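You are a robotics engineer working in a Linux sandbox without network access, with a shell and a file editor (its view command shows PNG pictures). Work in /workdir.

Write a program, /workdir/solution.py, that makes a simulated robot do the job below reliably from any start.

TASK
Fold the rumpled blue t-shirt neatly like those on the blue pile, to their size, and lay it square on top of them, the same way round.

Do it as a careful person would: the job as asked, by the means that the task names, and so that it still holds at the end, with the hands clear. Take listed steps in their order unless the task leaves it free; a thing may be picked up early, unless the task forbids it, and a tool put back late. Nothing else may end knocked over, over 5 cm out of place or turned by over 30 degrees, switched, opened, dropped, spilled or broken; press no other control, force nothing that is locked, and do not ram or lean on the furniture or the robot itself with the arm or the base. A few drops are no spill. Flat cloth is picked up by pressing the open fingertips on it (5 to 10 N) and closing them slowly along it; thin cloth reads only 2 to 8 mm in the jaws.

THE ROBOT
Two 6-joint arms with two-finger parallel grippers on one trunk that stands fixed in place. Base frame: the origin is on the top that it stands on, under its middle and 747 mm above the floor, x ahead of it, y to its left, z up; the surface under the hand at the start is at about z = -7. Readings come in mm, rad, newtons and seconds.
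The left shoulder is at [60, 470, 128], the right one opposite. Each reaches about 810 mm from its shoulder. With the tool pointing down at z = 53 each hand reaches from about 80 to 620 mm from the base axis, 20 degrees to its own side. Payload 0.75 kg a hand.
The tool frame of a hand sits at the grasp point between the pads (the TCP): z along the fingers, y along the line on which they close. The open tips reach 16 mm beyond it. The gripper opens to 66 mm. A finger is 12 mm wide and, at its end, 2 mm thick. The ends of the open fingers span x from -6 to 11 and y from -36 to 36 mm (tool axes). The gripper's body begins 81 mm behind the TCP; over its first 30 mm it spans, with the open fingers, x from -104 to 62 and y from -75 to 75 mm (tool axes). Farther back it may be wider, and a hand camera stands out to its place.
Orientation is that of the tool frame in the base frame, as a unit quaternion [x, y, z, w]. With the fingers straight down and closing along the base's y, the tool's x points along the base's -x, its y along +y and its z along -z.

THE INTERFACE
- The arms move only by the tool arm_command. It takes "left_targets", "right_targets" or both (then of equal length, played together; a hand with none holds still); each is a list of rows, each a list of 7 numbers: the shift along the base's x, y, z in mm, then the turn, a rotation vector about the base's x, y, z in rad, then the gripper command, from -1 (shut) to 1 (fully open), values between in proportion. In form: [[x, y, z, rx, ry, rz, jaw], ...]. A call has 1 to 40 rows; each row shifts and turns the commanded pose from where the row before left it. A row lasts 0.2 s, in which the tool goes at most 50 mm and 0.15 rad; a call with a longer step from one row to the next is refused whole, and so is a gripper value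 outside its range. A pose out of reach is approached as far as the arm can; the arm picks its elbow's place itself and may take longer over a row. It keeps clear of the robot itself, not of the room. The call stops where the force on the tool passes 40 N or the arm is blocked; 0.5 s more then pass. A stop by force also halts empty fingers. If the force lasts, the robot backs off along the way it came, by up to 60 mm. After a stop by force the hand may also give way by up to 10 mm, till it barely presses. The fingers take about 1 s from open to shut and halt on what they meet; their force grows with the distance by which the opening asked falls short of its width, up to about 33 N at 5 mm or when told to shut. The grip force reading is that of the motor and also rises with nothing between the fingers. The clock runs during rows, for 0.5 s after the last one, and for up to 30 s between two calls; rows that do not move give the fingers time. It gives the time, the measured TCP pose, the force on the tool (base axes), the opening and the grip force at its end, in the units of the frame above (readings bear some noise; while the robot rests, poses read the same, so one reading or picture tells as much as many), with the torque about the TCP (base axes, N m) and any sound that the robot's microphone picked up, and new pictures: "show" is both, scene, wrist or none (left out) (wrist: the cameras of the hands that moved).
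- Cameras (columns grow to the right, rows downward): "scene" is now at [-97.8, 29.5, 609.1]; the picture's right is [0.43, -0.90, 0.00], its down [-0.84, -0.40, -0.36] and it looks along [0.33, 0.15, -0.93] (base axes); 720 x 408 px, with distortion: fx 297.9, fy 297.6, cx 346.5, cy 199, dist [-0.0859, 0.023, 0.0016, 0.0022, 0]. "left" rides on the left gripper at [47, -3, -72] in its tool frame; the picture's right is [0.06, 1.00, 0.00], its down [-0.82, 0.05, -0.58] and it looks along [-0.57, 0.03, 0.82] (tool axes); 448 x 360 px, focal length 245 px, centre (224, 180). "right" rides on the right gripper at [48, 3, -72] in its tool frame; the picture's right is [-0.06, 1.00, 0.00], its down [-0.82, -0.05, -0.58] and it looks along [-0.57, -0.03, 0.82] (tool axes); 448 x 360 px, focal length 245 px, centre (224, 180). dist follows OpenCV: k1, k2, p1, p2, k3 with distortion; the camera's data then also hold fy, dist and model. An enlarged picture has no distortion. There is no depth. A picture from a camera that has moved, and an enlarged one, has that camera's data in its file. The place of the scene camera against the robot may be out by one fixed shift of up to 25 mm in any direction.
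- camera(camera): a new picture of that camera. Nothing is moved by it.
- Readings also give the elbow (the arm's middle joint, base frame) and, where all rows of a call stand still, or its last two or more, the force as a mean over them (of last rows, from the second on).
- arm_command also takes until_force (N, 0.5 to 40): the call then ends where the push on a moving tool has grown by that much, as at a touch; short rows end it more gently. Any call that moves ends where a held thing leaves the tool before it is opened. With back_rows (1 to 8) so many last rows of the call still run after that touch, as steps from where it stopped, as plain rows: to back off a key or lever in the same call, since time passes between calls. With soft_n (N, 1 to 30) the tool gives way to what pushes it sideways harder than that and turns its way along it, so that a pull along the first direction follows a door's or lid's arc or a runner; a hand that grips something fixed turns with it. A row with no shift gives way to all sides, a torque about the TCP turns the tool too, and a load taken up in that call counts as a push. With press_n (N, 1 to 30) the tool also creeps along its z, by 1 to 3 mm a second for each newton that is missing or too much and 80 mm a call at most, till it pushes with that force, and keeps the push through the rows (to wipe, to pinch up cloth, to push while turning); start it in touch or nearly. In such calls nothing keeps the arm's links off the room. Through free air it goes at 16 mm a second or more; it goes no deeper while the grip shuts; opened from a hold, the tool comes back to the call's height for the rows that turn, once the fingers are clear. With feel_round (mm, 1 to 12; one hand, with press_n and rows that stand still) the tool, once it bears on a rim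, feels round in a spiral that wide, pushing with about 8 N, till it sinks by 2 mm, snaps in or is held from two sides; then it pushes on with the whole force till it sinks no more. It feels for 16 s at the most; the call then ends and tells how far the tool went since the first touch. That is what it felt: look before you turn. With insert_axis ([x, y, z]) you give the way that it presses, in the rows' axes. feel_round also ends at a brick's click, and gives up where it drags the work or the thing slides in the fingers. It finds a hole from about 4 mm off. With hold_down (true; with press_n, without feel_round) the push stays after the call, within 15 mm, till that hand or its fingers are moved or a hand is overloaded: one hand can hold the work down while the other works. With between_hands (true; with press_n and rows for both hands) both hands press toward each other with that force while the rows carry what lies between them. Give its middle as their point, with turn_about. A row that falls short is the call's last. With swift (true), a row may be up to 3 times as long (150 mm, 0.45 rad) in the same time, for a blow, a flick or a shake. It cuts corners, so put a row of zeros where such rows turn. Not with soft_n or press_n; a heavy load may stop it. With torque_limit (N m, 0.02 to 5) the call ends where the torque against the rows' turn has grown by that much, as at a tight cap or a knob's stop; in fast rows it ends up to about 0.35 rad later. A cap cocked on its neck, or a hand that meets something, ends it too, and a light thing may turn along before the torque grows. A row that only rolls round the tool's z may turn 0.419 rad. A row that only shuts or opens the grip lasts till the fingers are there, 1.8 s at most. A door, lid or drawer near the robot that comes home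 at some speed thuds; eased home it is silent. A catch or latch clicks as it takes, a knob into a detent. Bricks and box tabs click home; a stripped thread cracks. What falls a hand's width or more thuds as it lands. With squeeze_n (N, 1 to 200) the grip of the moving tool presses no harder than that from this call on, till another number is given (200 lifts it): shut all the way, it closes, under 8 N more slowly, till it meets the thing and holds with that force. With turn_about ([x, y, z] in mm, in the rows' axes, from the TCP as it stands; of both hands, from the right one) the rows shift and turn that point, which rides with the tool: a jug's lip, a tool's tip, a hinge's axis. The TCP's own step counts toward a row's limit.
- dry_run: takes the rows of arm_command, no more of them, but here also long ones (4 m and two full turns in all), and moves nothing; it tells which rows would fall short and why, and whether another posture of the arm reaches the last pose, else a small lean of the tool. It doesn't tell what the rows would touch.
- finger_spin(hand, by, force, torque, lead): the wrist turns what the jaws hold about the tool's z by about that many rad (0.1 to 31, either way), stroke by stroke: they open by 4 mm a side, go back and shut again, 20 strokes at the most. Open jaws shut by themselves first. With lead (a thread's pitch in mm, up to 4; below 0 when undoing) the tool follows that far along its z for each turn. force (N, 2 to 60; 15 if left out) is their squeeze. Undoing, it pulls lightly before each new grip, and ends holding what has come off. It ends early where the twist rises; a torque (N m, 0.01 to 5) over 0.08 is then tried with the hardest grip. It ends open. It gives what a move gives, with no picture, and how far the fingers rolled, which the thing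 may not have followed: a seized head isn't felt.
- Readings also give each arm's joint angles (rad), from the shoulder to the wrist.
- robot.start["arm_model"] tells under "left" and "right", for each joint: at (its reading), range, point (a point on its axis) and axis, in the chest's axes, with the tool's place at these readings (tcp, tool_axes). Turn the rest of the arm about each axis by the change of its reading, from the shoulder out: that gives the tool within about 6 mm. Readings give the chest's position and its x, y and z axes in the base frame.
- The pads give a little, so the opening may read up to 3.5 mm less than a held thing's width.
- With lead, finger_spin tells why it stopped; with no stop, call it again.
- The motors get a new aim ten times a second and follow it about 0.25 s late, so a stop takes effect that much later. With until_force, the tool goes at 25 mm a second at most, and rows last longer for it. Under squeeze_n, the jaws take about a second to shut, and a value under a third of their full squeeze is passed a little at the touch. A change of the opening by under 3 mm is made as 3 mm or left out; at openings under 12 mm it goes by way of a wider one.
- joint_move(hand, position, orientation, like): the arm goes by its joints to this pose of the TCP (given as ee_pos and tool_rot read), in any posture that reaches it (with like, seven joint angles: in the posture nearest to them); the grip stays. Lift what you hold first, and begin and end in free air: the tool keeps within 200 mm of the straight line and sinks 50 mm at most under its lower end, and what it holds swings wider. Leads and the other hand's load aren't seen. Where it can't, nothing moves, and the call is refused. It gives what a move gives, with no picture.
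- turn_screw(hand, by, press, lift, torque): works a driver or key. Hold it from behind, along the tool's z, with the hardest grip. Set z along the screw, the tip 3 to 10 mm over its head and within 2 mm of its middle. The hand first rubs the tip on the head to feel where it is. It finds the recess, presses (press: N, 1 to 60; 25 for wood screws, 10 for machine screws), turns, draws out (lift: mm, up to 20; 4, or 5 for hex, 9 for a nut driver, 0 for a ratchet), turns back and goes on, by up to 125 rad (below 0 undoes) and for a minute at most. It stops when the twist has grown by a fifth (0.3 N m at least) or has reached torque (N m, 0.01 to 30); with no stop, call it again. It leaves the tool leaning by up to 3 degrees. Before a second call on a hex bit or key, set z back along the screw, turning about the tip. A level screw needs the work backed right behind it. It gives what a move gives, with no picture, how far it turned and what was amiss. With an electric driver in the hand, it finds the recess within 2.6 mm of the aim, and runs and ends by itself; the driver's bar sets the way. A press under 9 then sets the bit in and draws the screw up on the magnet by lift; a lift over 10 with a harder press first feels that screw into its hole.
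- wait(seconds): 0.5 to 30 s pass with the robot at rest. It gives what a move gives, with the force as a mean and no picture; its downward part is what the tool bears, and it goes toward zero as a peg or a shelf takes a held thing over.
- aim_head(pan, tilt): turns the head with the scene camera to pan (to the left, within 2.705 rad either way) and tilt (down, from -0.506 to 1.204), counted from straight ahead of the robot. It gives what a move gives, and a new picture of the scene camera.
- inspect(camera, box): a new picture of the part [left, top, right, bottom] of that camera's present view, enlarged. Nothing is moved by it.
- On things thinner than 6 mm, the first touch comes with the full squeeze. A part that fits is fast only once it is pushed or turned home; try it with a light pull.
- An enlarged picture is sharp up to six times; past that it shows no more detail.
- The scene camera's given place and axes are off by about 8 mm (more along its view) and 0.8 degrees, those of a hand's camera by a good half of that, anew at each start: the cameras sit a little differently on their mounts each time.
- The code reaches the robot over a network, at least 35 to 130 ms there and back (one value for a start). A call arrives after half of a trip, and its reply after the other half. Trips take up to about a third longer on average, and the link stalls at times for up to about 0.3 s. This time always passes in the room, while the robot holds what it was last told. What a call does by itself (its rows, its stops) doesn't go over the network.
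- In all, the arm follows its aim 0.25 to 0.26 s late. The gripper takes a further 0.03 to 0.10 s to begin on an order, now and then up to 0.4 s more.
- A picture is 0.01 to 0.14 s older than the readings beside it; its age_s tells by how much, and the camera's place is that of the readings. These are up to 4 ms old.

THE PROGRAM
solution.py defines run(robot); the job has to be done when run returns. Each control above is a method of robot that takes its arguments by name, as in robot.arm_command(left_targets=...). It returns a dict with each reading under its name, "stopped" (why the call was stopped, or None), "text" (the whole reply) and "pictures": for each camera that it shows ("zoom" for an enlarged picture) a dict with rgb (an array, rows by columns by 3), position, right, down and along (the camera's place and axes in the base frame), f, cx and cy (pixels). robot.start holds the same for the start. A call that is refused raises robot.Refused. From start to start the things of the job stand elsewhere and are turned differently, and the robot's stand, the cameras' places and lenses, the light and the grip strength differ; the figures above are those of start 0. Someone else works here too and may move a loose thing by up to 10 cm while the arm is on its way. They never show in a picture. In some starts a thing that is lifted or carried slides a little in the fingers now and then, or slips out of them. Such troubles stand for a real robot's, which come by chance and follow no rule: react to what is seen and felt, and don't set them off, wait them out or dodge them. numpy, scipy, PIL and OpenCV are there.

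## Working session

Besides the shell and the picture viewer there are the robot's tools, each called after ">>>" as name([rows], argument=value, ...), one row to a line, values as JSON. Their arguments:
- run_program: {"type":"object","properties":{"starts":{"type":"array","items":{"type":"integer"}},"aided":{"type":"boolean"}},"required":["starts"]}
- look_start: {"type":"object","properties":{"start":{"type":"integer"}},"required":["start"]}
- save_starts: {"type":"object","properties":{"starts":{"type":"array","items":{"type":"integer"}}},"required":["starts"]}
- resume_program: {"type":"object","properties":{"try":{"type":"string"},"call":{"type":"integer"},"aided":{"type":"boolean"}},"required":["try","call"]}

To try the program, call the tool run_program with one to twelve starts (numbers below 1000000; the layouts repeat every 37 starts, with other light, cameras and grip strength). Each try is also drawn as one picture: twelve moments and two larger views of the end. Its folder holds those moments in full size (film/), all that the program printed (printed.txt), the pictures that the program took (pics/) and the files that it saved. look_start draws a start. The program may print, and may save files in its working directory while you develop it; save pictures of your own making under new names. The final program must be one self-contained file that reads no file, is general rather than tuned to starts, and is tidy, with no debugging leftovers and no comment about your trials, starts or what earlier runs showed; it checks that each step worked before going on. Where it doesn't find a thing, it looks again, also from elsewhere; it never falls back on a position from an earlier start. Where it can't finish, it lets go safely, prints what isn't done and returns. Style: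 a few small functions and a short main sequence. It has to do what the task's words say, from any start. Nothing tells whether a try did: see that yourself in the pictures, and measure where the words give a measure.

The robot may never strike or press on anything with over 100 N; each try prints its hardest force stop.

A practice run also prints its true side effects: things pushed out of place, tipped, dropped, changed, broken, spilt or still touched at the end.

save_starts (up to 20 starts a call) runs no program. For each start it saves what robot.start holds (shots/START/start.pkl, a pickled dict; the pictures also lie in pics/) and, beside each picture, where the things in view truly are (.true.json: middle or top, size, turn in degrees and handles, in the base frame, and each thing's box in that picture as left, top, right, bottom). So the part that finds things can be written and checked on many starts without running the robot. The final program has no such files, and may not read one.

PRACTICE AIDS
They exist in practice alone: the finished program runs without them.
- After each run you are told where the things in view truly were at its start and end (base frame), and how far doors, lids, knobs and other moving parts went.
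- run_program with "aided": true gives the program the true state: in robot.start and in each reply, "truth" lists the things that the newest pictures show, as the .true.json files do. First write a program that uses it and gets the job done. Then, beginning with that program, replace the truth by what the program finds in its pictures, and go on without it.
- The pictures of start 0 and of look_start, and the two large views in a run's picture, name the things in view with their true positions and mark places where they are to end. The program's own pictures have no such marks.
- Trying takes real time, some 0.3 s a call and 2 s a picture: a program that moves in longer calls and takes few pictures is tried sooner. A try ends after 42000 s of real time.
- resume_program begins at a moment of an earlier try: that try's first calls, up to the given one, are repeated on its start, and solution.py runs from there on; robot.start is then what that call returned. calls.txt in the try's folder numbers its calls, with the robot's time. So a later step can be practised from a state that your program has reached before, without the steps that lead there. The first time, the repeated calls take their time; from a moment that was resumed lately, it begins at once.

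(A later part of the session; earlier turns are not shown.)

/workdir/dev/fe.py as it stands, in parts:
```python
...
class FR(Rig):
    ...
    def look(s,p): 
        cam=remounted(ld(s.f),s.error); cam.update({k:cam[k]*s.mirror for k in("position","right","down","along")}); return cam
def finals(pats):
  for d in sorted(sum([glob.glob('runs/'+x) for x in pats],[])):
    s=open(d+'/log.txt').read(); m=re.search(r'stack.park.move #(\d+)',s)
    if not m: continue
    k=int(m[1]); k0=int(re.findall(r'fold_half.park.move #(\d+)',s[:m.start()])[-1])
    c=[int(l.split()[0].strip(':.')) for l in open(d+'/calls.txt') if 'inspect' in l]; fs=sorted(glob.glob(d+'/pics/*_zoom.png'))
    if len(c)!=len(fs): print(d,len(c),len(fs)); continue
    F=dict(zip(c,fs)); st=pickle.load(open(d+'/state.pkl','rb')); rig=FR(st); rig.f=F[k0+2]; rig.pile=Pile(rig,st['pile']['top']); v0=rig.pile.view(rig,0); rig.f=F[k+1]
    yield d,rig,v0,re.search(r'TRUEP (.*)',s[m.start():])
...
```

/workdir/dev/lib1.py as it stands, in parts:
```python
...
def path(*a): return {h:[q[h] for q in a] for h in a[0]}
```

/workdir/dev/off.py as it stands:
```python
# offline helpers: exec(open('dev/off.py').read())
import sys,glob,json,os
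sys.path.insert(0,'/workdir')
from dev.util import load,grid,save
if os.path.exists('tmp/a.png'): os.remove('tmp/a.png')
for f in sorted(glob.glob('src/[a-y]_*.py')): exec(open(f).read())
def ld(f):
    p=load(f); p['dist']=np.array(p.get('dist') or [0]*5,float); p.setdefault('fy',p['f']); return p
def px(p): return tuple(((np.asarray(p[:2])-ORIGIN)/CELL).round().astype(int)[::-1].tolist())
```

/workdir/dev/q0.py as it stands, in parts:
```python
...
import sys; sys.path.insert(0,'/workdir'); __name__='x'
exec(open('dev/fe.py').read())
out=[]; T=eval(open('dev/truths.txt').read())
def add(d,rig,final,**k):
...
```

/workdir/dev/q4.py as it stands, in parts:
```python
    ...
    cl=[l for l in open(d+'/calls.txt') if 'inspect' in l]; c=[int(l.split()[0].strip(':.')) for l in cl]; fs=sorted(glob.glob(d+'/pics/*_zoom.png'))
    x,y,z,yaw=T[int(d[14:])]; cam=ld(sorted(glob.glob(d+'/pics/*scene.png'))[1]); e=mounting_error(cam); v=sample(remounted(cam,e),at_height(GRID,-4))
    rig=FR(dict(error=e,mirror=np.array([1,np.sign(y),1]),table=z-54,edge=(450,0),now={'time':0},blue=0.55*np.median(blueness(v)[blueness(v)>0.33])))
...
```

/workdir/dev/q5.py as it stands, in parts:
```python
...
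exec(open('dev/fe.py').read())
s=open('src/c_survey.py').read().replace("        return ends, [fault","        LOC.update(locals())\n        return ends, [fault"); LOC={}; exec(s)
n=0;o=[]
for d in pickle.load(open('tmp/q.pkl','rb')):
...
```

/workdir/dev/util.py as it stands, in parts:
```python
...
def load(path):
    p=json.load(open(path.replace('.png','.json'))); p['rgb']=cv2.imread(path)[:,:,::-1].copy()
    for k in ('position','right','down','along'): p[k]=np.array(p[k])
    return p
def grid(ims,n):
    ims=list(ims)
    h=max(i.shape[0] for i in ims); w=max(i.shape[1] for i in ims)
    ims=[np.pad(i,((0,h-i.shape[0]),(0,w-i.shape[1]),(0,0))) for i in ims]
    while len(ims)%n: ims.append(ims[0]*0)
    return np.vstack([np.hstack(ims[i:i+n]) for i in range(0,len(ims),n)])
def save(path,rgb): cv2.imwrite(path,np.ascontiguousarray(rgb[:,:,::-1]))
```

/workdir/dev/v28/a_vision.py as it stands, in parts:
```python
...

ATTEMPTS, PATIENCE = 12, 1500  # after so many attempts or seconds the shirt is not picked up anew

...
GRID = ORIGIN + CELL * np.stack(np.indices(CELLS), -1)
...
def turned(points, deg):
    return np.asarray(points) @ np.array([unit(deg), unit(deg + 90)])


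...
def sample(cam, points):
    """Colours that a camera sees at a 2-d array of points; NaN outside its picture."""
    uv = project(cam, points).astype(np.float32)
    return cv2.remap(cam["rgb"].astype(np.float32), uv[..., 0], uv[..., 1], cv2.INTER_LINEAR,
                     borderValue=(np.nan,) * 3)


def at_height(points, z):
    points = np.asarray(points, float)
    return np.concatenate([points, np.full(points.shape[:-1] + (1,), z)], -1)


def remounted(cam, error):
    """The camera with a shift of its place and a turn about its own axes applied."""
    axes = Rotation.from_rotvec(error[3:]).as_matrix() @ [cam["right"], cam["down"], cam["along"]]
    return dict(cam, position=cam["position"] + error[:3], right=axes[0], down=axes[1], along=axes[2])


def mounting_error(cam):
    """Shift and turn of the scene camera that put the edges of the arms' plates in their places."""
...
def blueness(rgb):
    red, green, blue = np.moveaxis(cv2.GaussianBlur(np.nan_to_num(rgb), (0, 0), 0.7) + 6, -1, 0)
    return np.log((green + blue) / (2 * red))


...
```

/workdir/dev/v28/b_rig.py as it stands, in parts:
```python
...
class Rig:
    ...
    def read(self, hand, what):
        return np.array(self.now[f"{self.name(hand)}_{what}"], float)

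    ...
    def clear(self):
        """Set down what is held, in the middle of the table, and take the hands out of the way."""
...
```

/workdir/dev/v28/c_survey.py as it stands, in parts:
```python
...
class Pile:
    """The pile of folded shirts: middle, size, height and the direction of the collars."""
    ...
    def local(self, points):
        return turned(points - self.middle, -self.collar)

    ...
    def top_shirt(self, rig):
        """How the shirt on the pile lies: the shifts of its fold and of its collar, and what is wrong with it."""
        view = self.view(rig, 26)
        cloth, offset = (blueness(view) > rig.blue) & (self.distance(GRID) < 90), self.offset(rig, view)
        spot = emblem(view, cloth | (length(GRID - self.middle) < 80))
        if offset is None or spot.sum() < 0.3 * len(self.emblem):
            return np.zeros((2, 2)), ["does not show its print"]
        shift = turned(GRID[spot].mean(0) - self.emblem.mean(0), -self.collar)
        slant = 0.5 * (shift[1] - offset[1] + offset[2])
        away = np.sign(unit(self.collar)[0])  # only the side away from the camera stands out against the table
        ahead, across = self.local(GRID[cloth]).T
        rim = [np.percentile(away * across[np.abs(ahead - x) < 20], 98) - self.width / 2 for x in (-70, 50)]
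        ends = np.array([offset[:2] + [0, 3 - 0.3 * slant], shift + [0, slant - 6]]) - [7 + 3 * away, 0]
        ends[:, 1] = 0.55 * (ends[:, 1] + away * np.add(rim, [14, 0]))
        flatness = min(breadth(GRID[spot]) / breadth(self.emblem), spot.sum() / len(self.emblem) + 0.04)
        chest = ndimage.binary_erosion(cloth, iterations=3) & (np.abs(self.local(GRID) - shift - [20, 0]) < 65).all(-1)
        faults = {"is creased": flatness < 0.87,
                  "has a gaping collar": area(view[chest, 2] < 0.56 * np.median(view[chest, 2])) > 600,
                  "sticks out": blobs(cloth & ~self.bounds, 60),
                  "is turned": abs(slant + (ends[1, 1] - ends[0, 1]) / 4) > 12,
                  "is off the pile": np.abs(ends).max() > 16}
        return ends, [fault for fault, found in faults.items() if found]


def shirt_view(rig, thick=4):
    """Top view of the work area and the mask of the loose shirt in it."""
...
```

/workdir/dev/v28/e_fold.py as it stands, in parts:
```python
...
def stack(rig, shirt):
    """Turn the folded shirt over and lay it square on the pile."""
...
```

View /workdir/tmp/a.png

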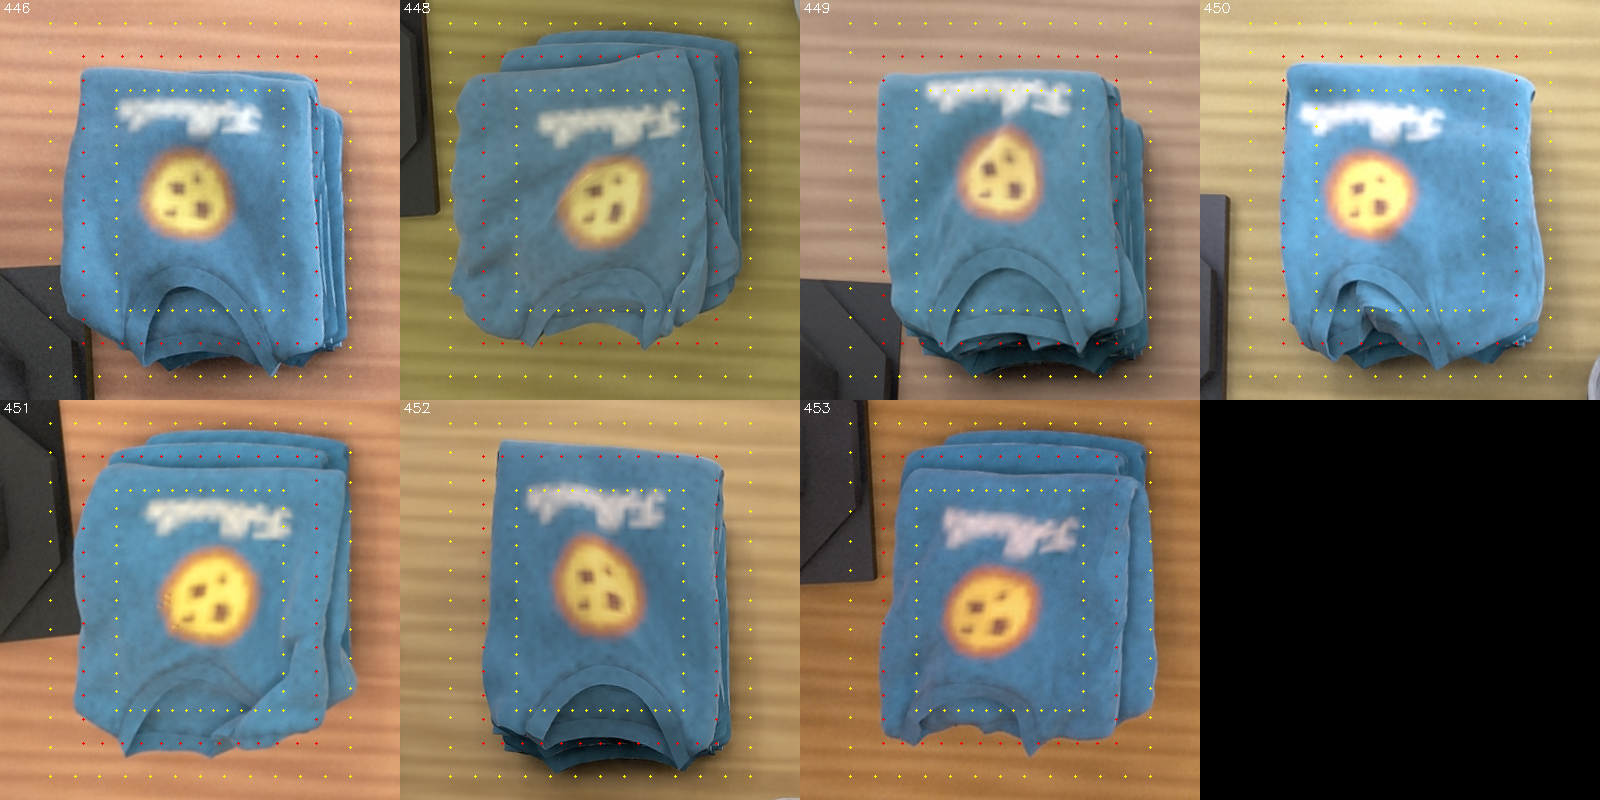

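```bash
cd /workdir; python3 dev/q0.py '074_start42[2-57-9]' '074_start43*' '077_*' '078_*' >/dev/null; cp tmp/q.pkl tmp/q_new.pkl; cat > dev/q6.py <<'E'
import sys; sys.path.insert(0,'/workdir'); __name__='x'
exec(open('dev/fe.py').read())
s=open('src/c_survey.py').read().replace("        return ends, [fault","        LOC.update(locals())\n        return ends, [fault"); LOC={}; exec(s)
T=eval(open('dev/truths.txt').read())
N={434:(106,-224,213,-254),435:(206,165,125,162),436:(246,233,144,219),437:(238,180,126,175),438:(229,212,121,214),439:(122,197,12,181),440:(135,214,34,211),441:(238,196,137,193),442:(128,218,33,184),443:(221,214,111,218),444:(139,-233,242,-242),445:(262,274,163,270),446:(181,233,73,230),448:(130,-212,233,-221),449:(206,243,104,228),450:(137,180,39,207),451:(118,-218,240,-250),452:(187,157,79,140),453:(161,-215,256,-253)}
o=[]
for d in pickle.load(open('tmp/q_old.pkl','rb'))+pickle.load(open('tmp/q_new.pkl','rb')):
    if not d['final']: continue
    rig=FR(d['st']); rig.now={'time':300}; f=rig.f; rig.f=d['pf']; P=Pile(rig,d['top']); rig.f=f; LOC.clear(); e,F=P.top_shirt(rig)
    if not LOC: continue
    l=LOC; k=int(d['run'][4:]); tr=np.nan
    if k in N: tr=turned(np.subtract(N[k][2:],N[k][:2]),-(T[k][3]+90))[1]*-1
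    elif os.path.exists(lg:='runs/%s_start%d/log.txt'%(d['run'][:3],k)):
        m=[x for x in re.findall(r'TRUEP c \[(-?\d+), *(-?\d+)\][^\n]*neck \[(-?\d+), *(-?\d+)',open(lg).read()) if int(x[2])-int(x[0])==d['n']]
        if m: tr=(int(m[-1][3])-int(m[-1][1]))*l['away']
    side=l['rim'][1]+P.width/2-l['away']*P.local(GRID[l['spot']].mean(0))[1]
    o.append(dict(run=d['run'],side=side,m=l['rim'][1]-l['away']*l['shift'][1],slant=l['away']*l['slant'],away=l['away'],tr=tr,F=F,v=d['v']))
pickle.dump(o,open('tmp/lop.pkl','wb'))
g=[d for d in o if np.isfinite(d['tr']) and not d['F']]
for key in ('side','m'):
    A=np.array([[d[key],d['slant'],d['away'],1] for d in g]); y=np.array([d['tr'] for d in g]); c=np.linalg.lstsq(A,y,rcond=None)[0]
    print(key,len(g),c.round(2),y.std().round(1),(A@c-y).std().round(1),np.corrcoef(A[:,0],y)[0,1].round(2))
g=sorted([d for d in o if not d['F']],key=lambda d:d['m']); print(len(g),np.percentile([d['m'] for d in g],[5,25,50,75,95]).round()); ims=[]
for d in g[:14]+g[-7:]:
    im=cv2.resize(np.ascontiguousarray((255*(np.nan_to_num(d['v'])/255)**.75).astype(np.uint8)),None,fx=1.5,fy=1.5); cv2.putText(im,'%s m%.0f s%.0f sl%.0f t%.0f'%(d['run'][4:],d['m'],d['side'],d['slant'],d['tr']),(2,12),0,.45,(255,255,255),1); ims.append(im)
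save('tmp/a.png',grid(ims,7))
E
python3 dev/q6.py
```

```text
side 56 [-0.38  1.68  8.14 30.05] 12.6 7.6 -0.12
m 56 [-0.39  1.66  8.08 -6.92] 12.6 7.6 -0.14
74 [-33. -20. -12.  -5.  10.]
```

View /workdir/tmp/a.png

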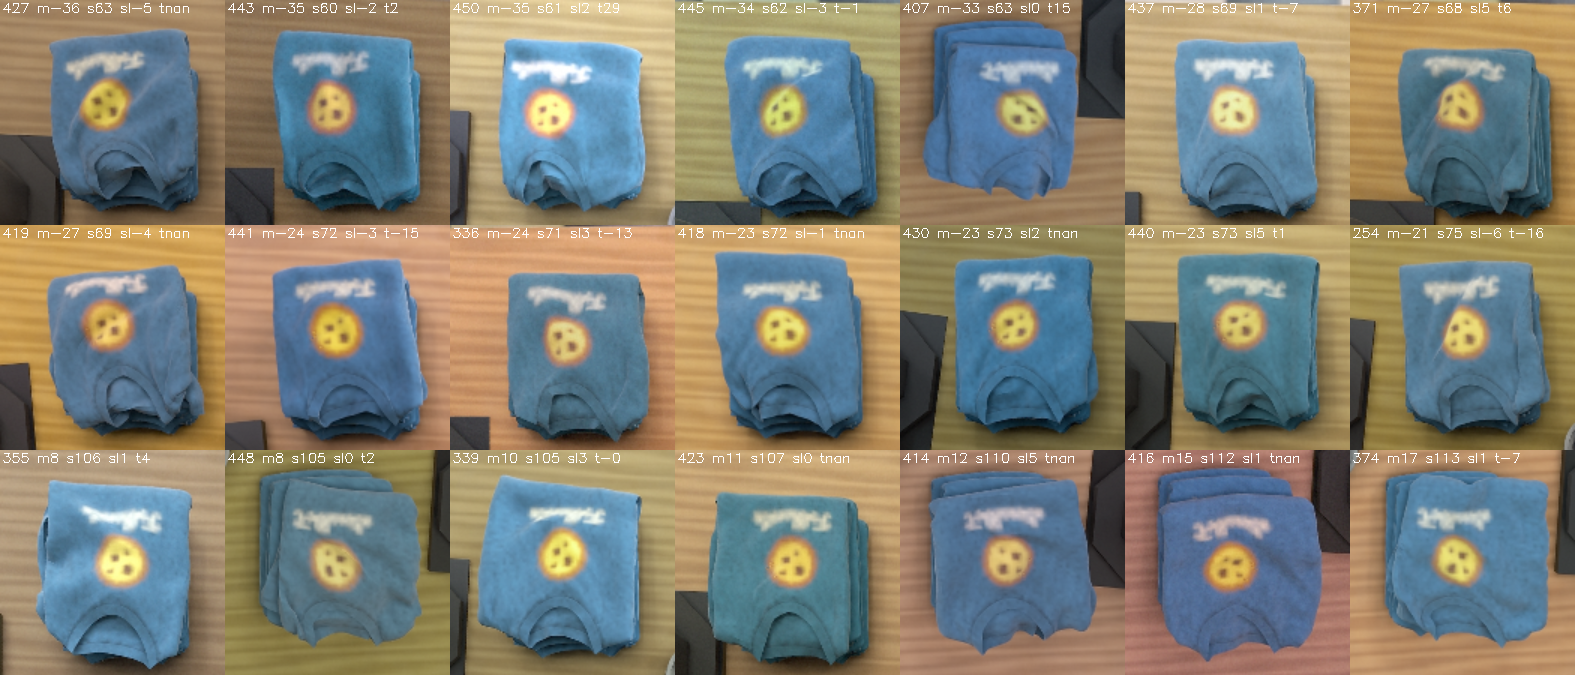

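```bash
cd /workdir; cat > dev/q7.py <<'E'
import sys; sys.path.insert(0,'/workdir'); __name__='x'
exec(open('dev/fe.py').read())
T=eval(open('dev/truths.txt').read()); o=[]; TR={int(d['run'][4:]):d['tr'] for d in pickle.load(open('tmp/lop.pkl','rb'))}
for d in sorted(sum([glob.glob('runs/'+x) for x in sys.argv[1:]],[])):
    k=int(d[14:]); cl=[l for l in open(d+'/calls.txt') if 'inspect' in l]; c=[int(l.split()[0].strip(':.')) for l in cl]; fs=sorted(glob.glob(d+'/pics/*_zoom.png'))
    x,y,z,yaw=T[k]; cam=ld(sorted(glob.glob(d+'/pics/*scene.png'))[1]); e=mounting_error(cam); v=sample(remounted(cam,e),at_height(GRID,-4))
    rig=FR(dict(error=e,mirror=np.array([1,np.sign(y),1]),table=z-54,edge=(450,0),now={'time':0},blue=0.55*np.median(blueness(v)[blueness(v)>0.33])))
    i=max(j for j in range(1,len(c)-2) if c[j]==c[j-1]+1); rig.f=fs[i]; rig.pile=Pile(rig,z+9)
    for j in (i-5,i-3,i-1):
        rig.f=fs[j]; view,m=shirt_view(rig,10); p=GRID[m]; cx=p[:,0].max()-110; cy=p[:,1].min()+110
        t=np.linspace(140,-140,250); g=at_height(np.stack(np.meshgrid(cx+t,cy+t,indexing='ij'),-1),rig.table+8)
        im=np.ascontiguousarray((255*(np.nan_to_num(sample(rig.look(0),g))/255)**.75).astype(np.uint8)); cv2.putText(im,'%d t%.0f'%(k,TR[k]),(2,12),0,.45,(255,255,255),1); o.append(im)
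save('tmp/a.png',grid(o,6))
E
python3 dev/q7.py '078_*' 077_start443
```

```text
(no output)
```

View /workdir/tmp/a.png

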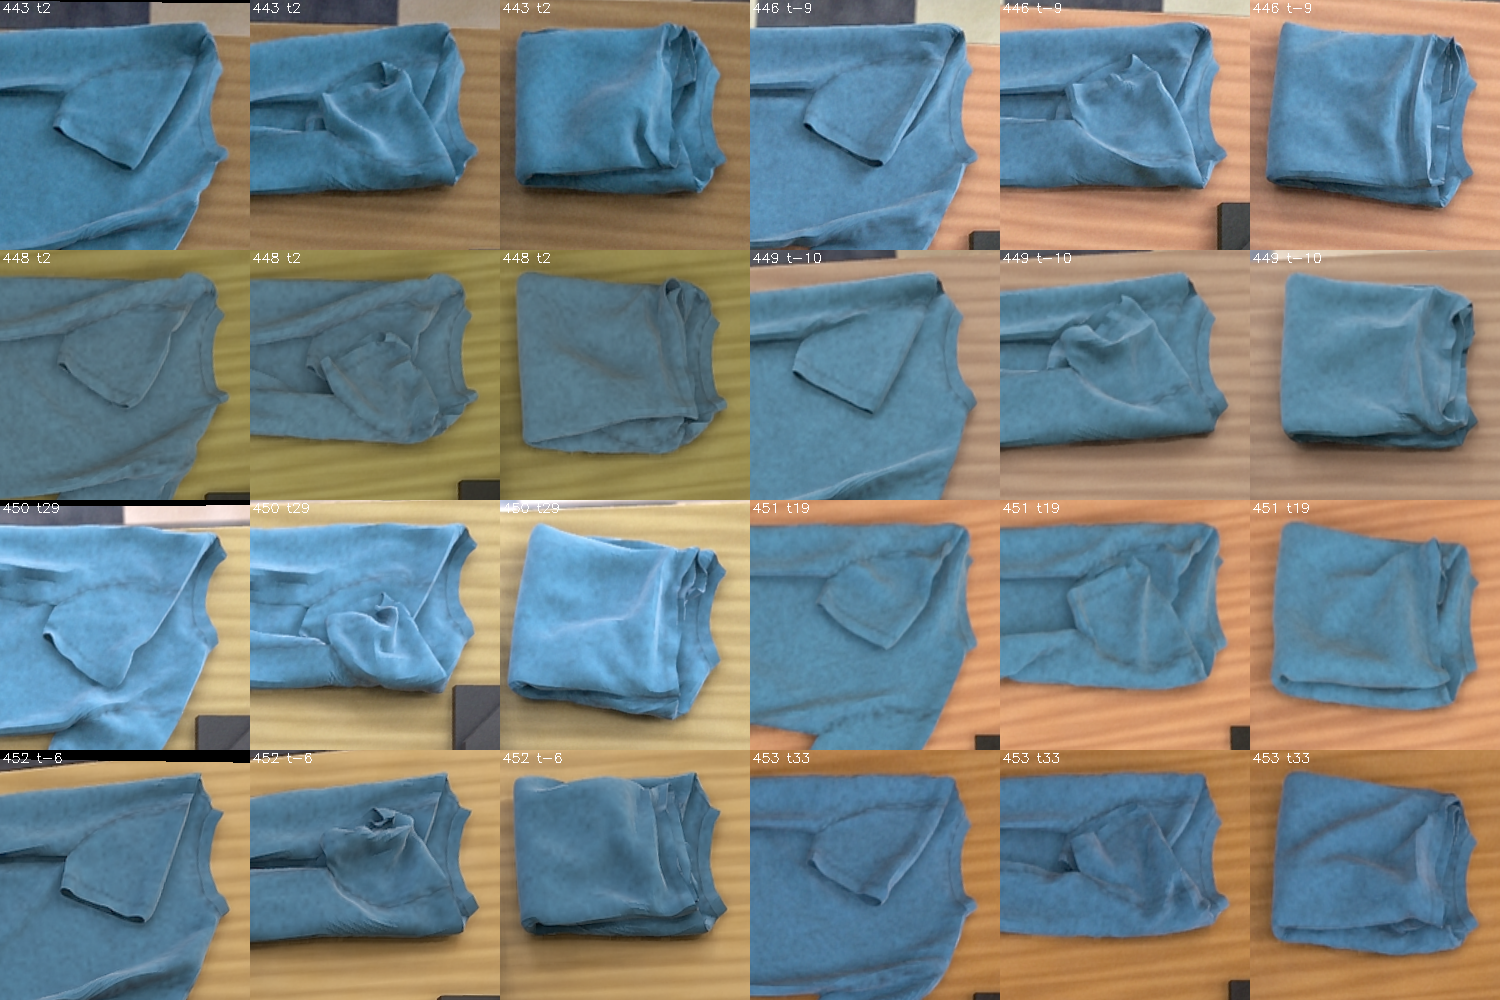

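```bash
cd /workdir; sed -i "s/side=side,m=/side=side,turn=l['slant']+(e[1,1]-e[0,1])\/4,m=/" dev/q6.py; python3 dev/q6.py >/dev/null; python3 - <<'E'
import pickle,numpy as np
o=[d for d in pickle.load(open('/workdir/tmp/lop.pkl','rb')) if not d['F']]
o.sort(key=lambda d:-abs(d['turn'])); print(len(o),[(d['run'][4:],round(d['turn'],1),float(np.round(d['tr']))) for d in o[:14]])
o=[d for d in o if np.isfinite(d['tr'])]; o.sort(key=lambda d:-abs(d['tr'])); print([(d['run'][4:],round(d['turn'],1),round(d['tr'])) for d in o[:10]])
E
```

```text
74 [('377', np.float64(11.8), 14.0), ('453', np.float64(10.9), 33.0), ('397', np.float64(10.7), 8.0), ('333', np.float64(-10.3), -4.0), ('297', np.float64(9.3), -8.0), ('254', np.float64(9.2), -16.0), ('287', np.float64(8.1), -21.0), ('432', np.float64(-8.0), nan), ('276', np.float64(7.9), -27.0), ('427', np.float64(7.3), nan), ('412', np.float64(-6.1), nan), ('419', np.float64(6.0), nan), ('293', np.float64(6.0), -15.0), ('441', np.float64(5.8), -15.0)]
[('453', np.float64(10.9), 33), ('331', np.float64(4.5), -29), ('450', np.float64(-2.2), 29), ('276', np.float64(7.9), -27), ('367', np.float64(3.1), -25), ('287', np.float64(8.1), -21), ('332', np.float64(-2.8), -21), ('284', np.float64(0.8), -21), ('349', np.float64(0.6), -21), ('451', np.float64(5.3), 19)]
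```

```bash
cd /workdir; sed -i 's/^ATTEMPTS, PATIENCE = 12, 1500 /ATTEMPTS, PATIENCE = 12, 2500 /' src/a_vision.py; cat src/*.py > solution.py; diff dev/final_v28.py solution.py; grep -n PATIENCE solution.py; grep -nE 'truth|open\(|imwrite|np\.save|pickle|import os' solution.py; cd /tmp && python3 -B -c "
import importlib.util as u; s=u.spec_from_file_location('s','/workdir/solution.py'); m=u.module_from_spec(s); s.loader.exec_module(m); print(m.run)"; cd /workdir; timeout 200 python3 dev/fake.py 176 200 186 420 -q 2>&1 | tail -2
```

```text
15c15
< ATTEMPTS, PATIENCE = 12, 1500  # after so many attempts or seconds the shirt is not picked up anew
---
> ATTEMPTS, PATIENCE = 12, 2500  # after so many attempts or seconds the shirt is not picked up anew
15:ATTEMPTS, PATIENCE = 12, 2500  # after so many attempts or seconds the shirt is not picked up anew
892:    while hang != DOUBLED or rig.now["time"] < PATIENCE + 100:
1187:        if rig.now["time"] > PATIENCE:
<function run at 0x7fe6da6d4720>
ok
[240. 480. 252.] 0.0
```

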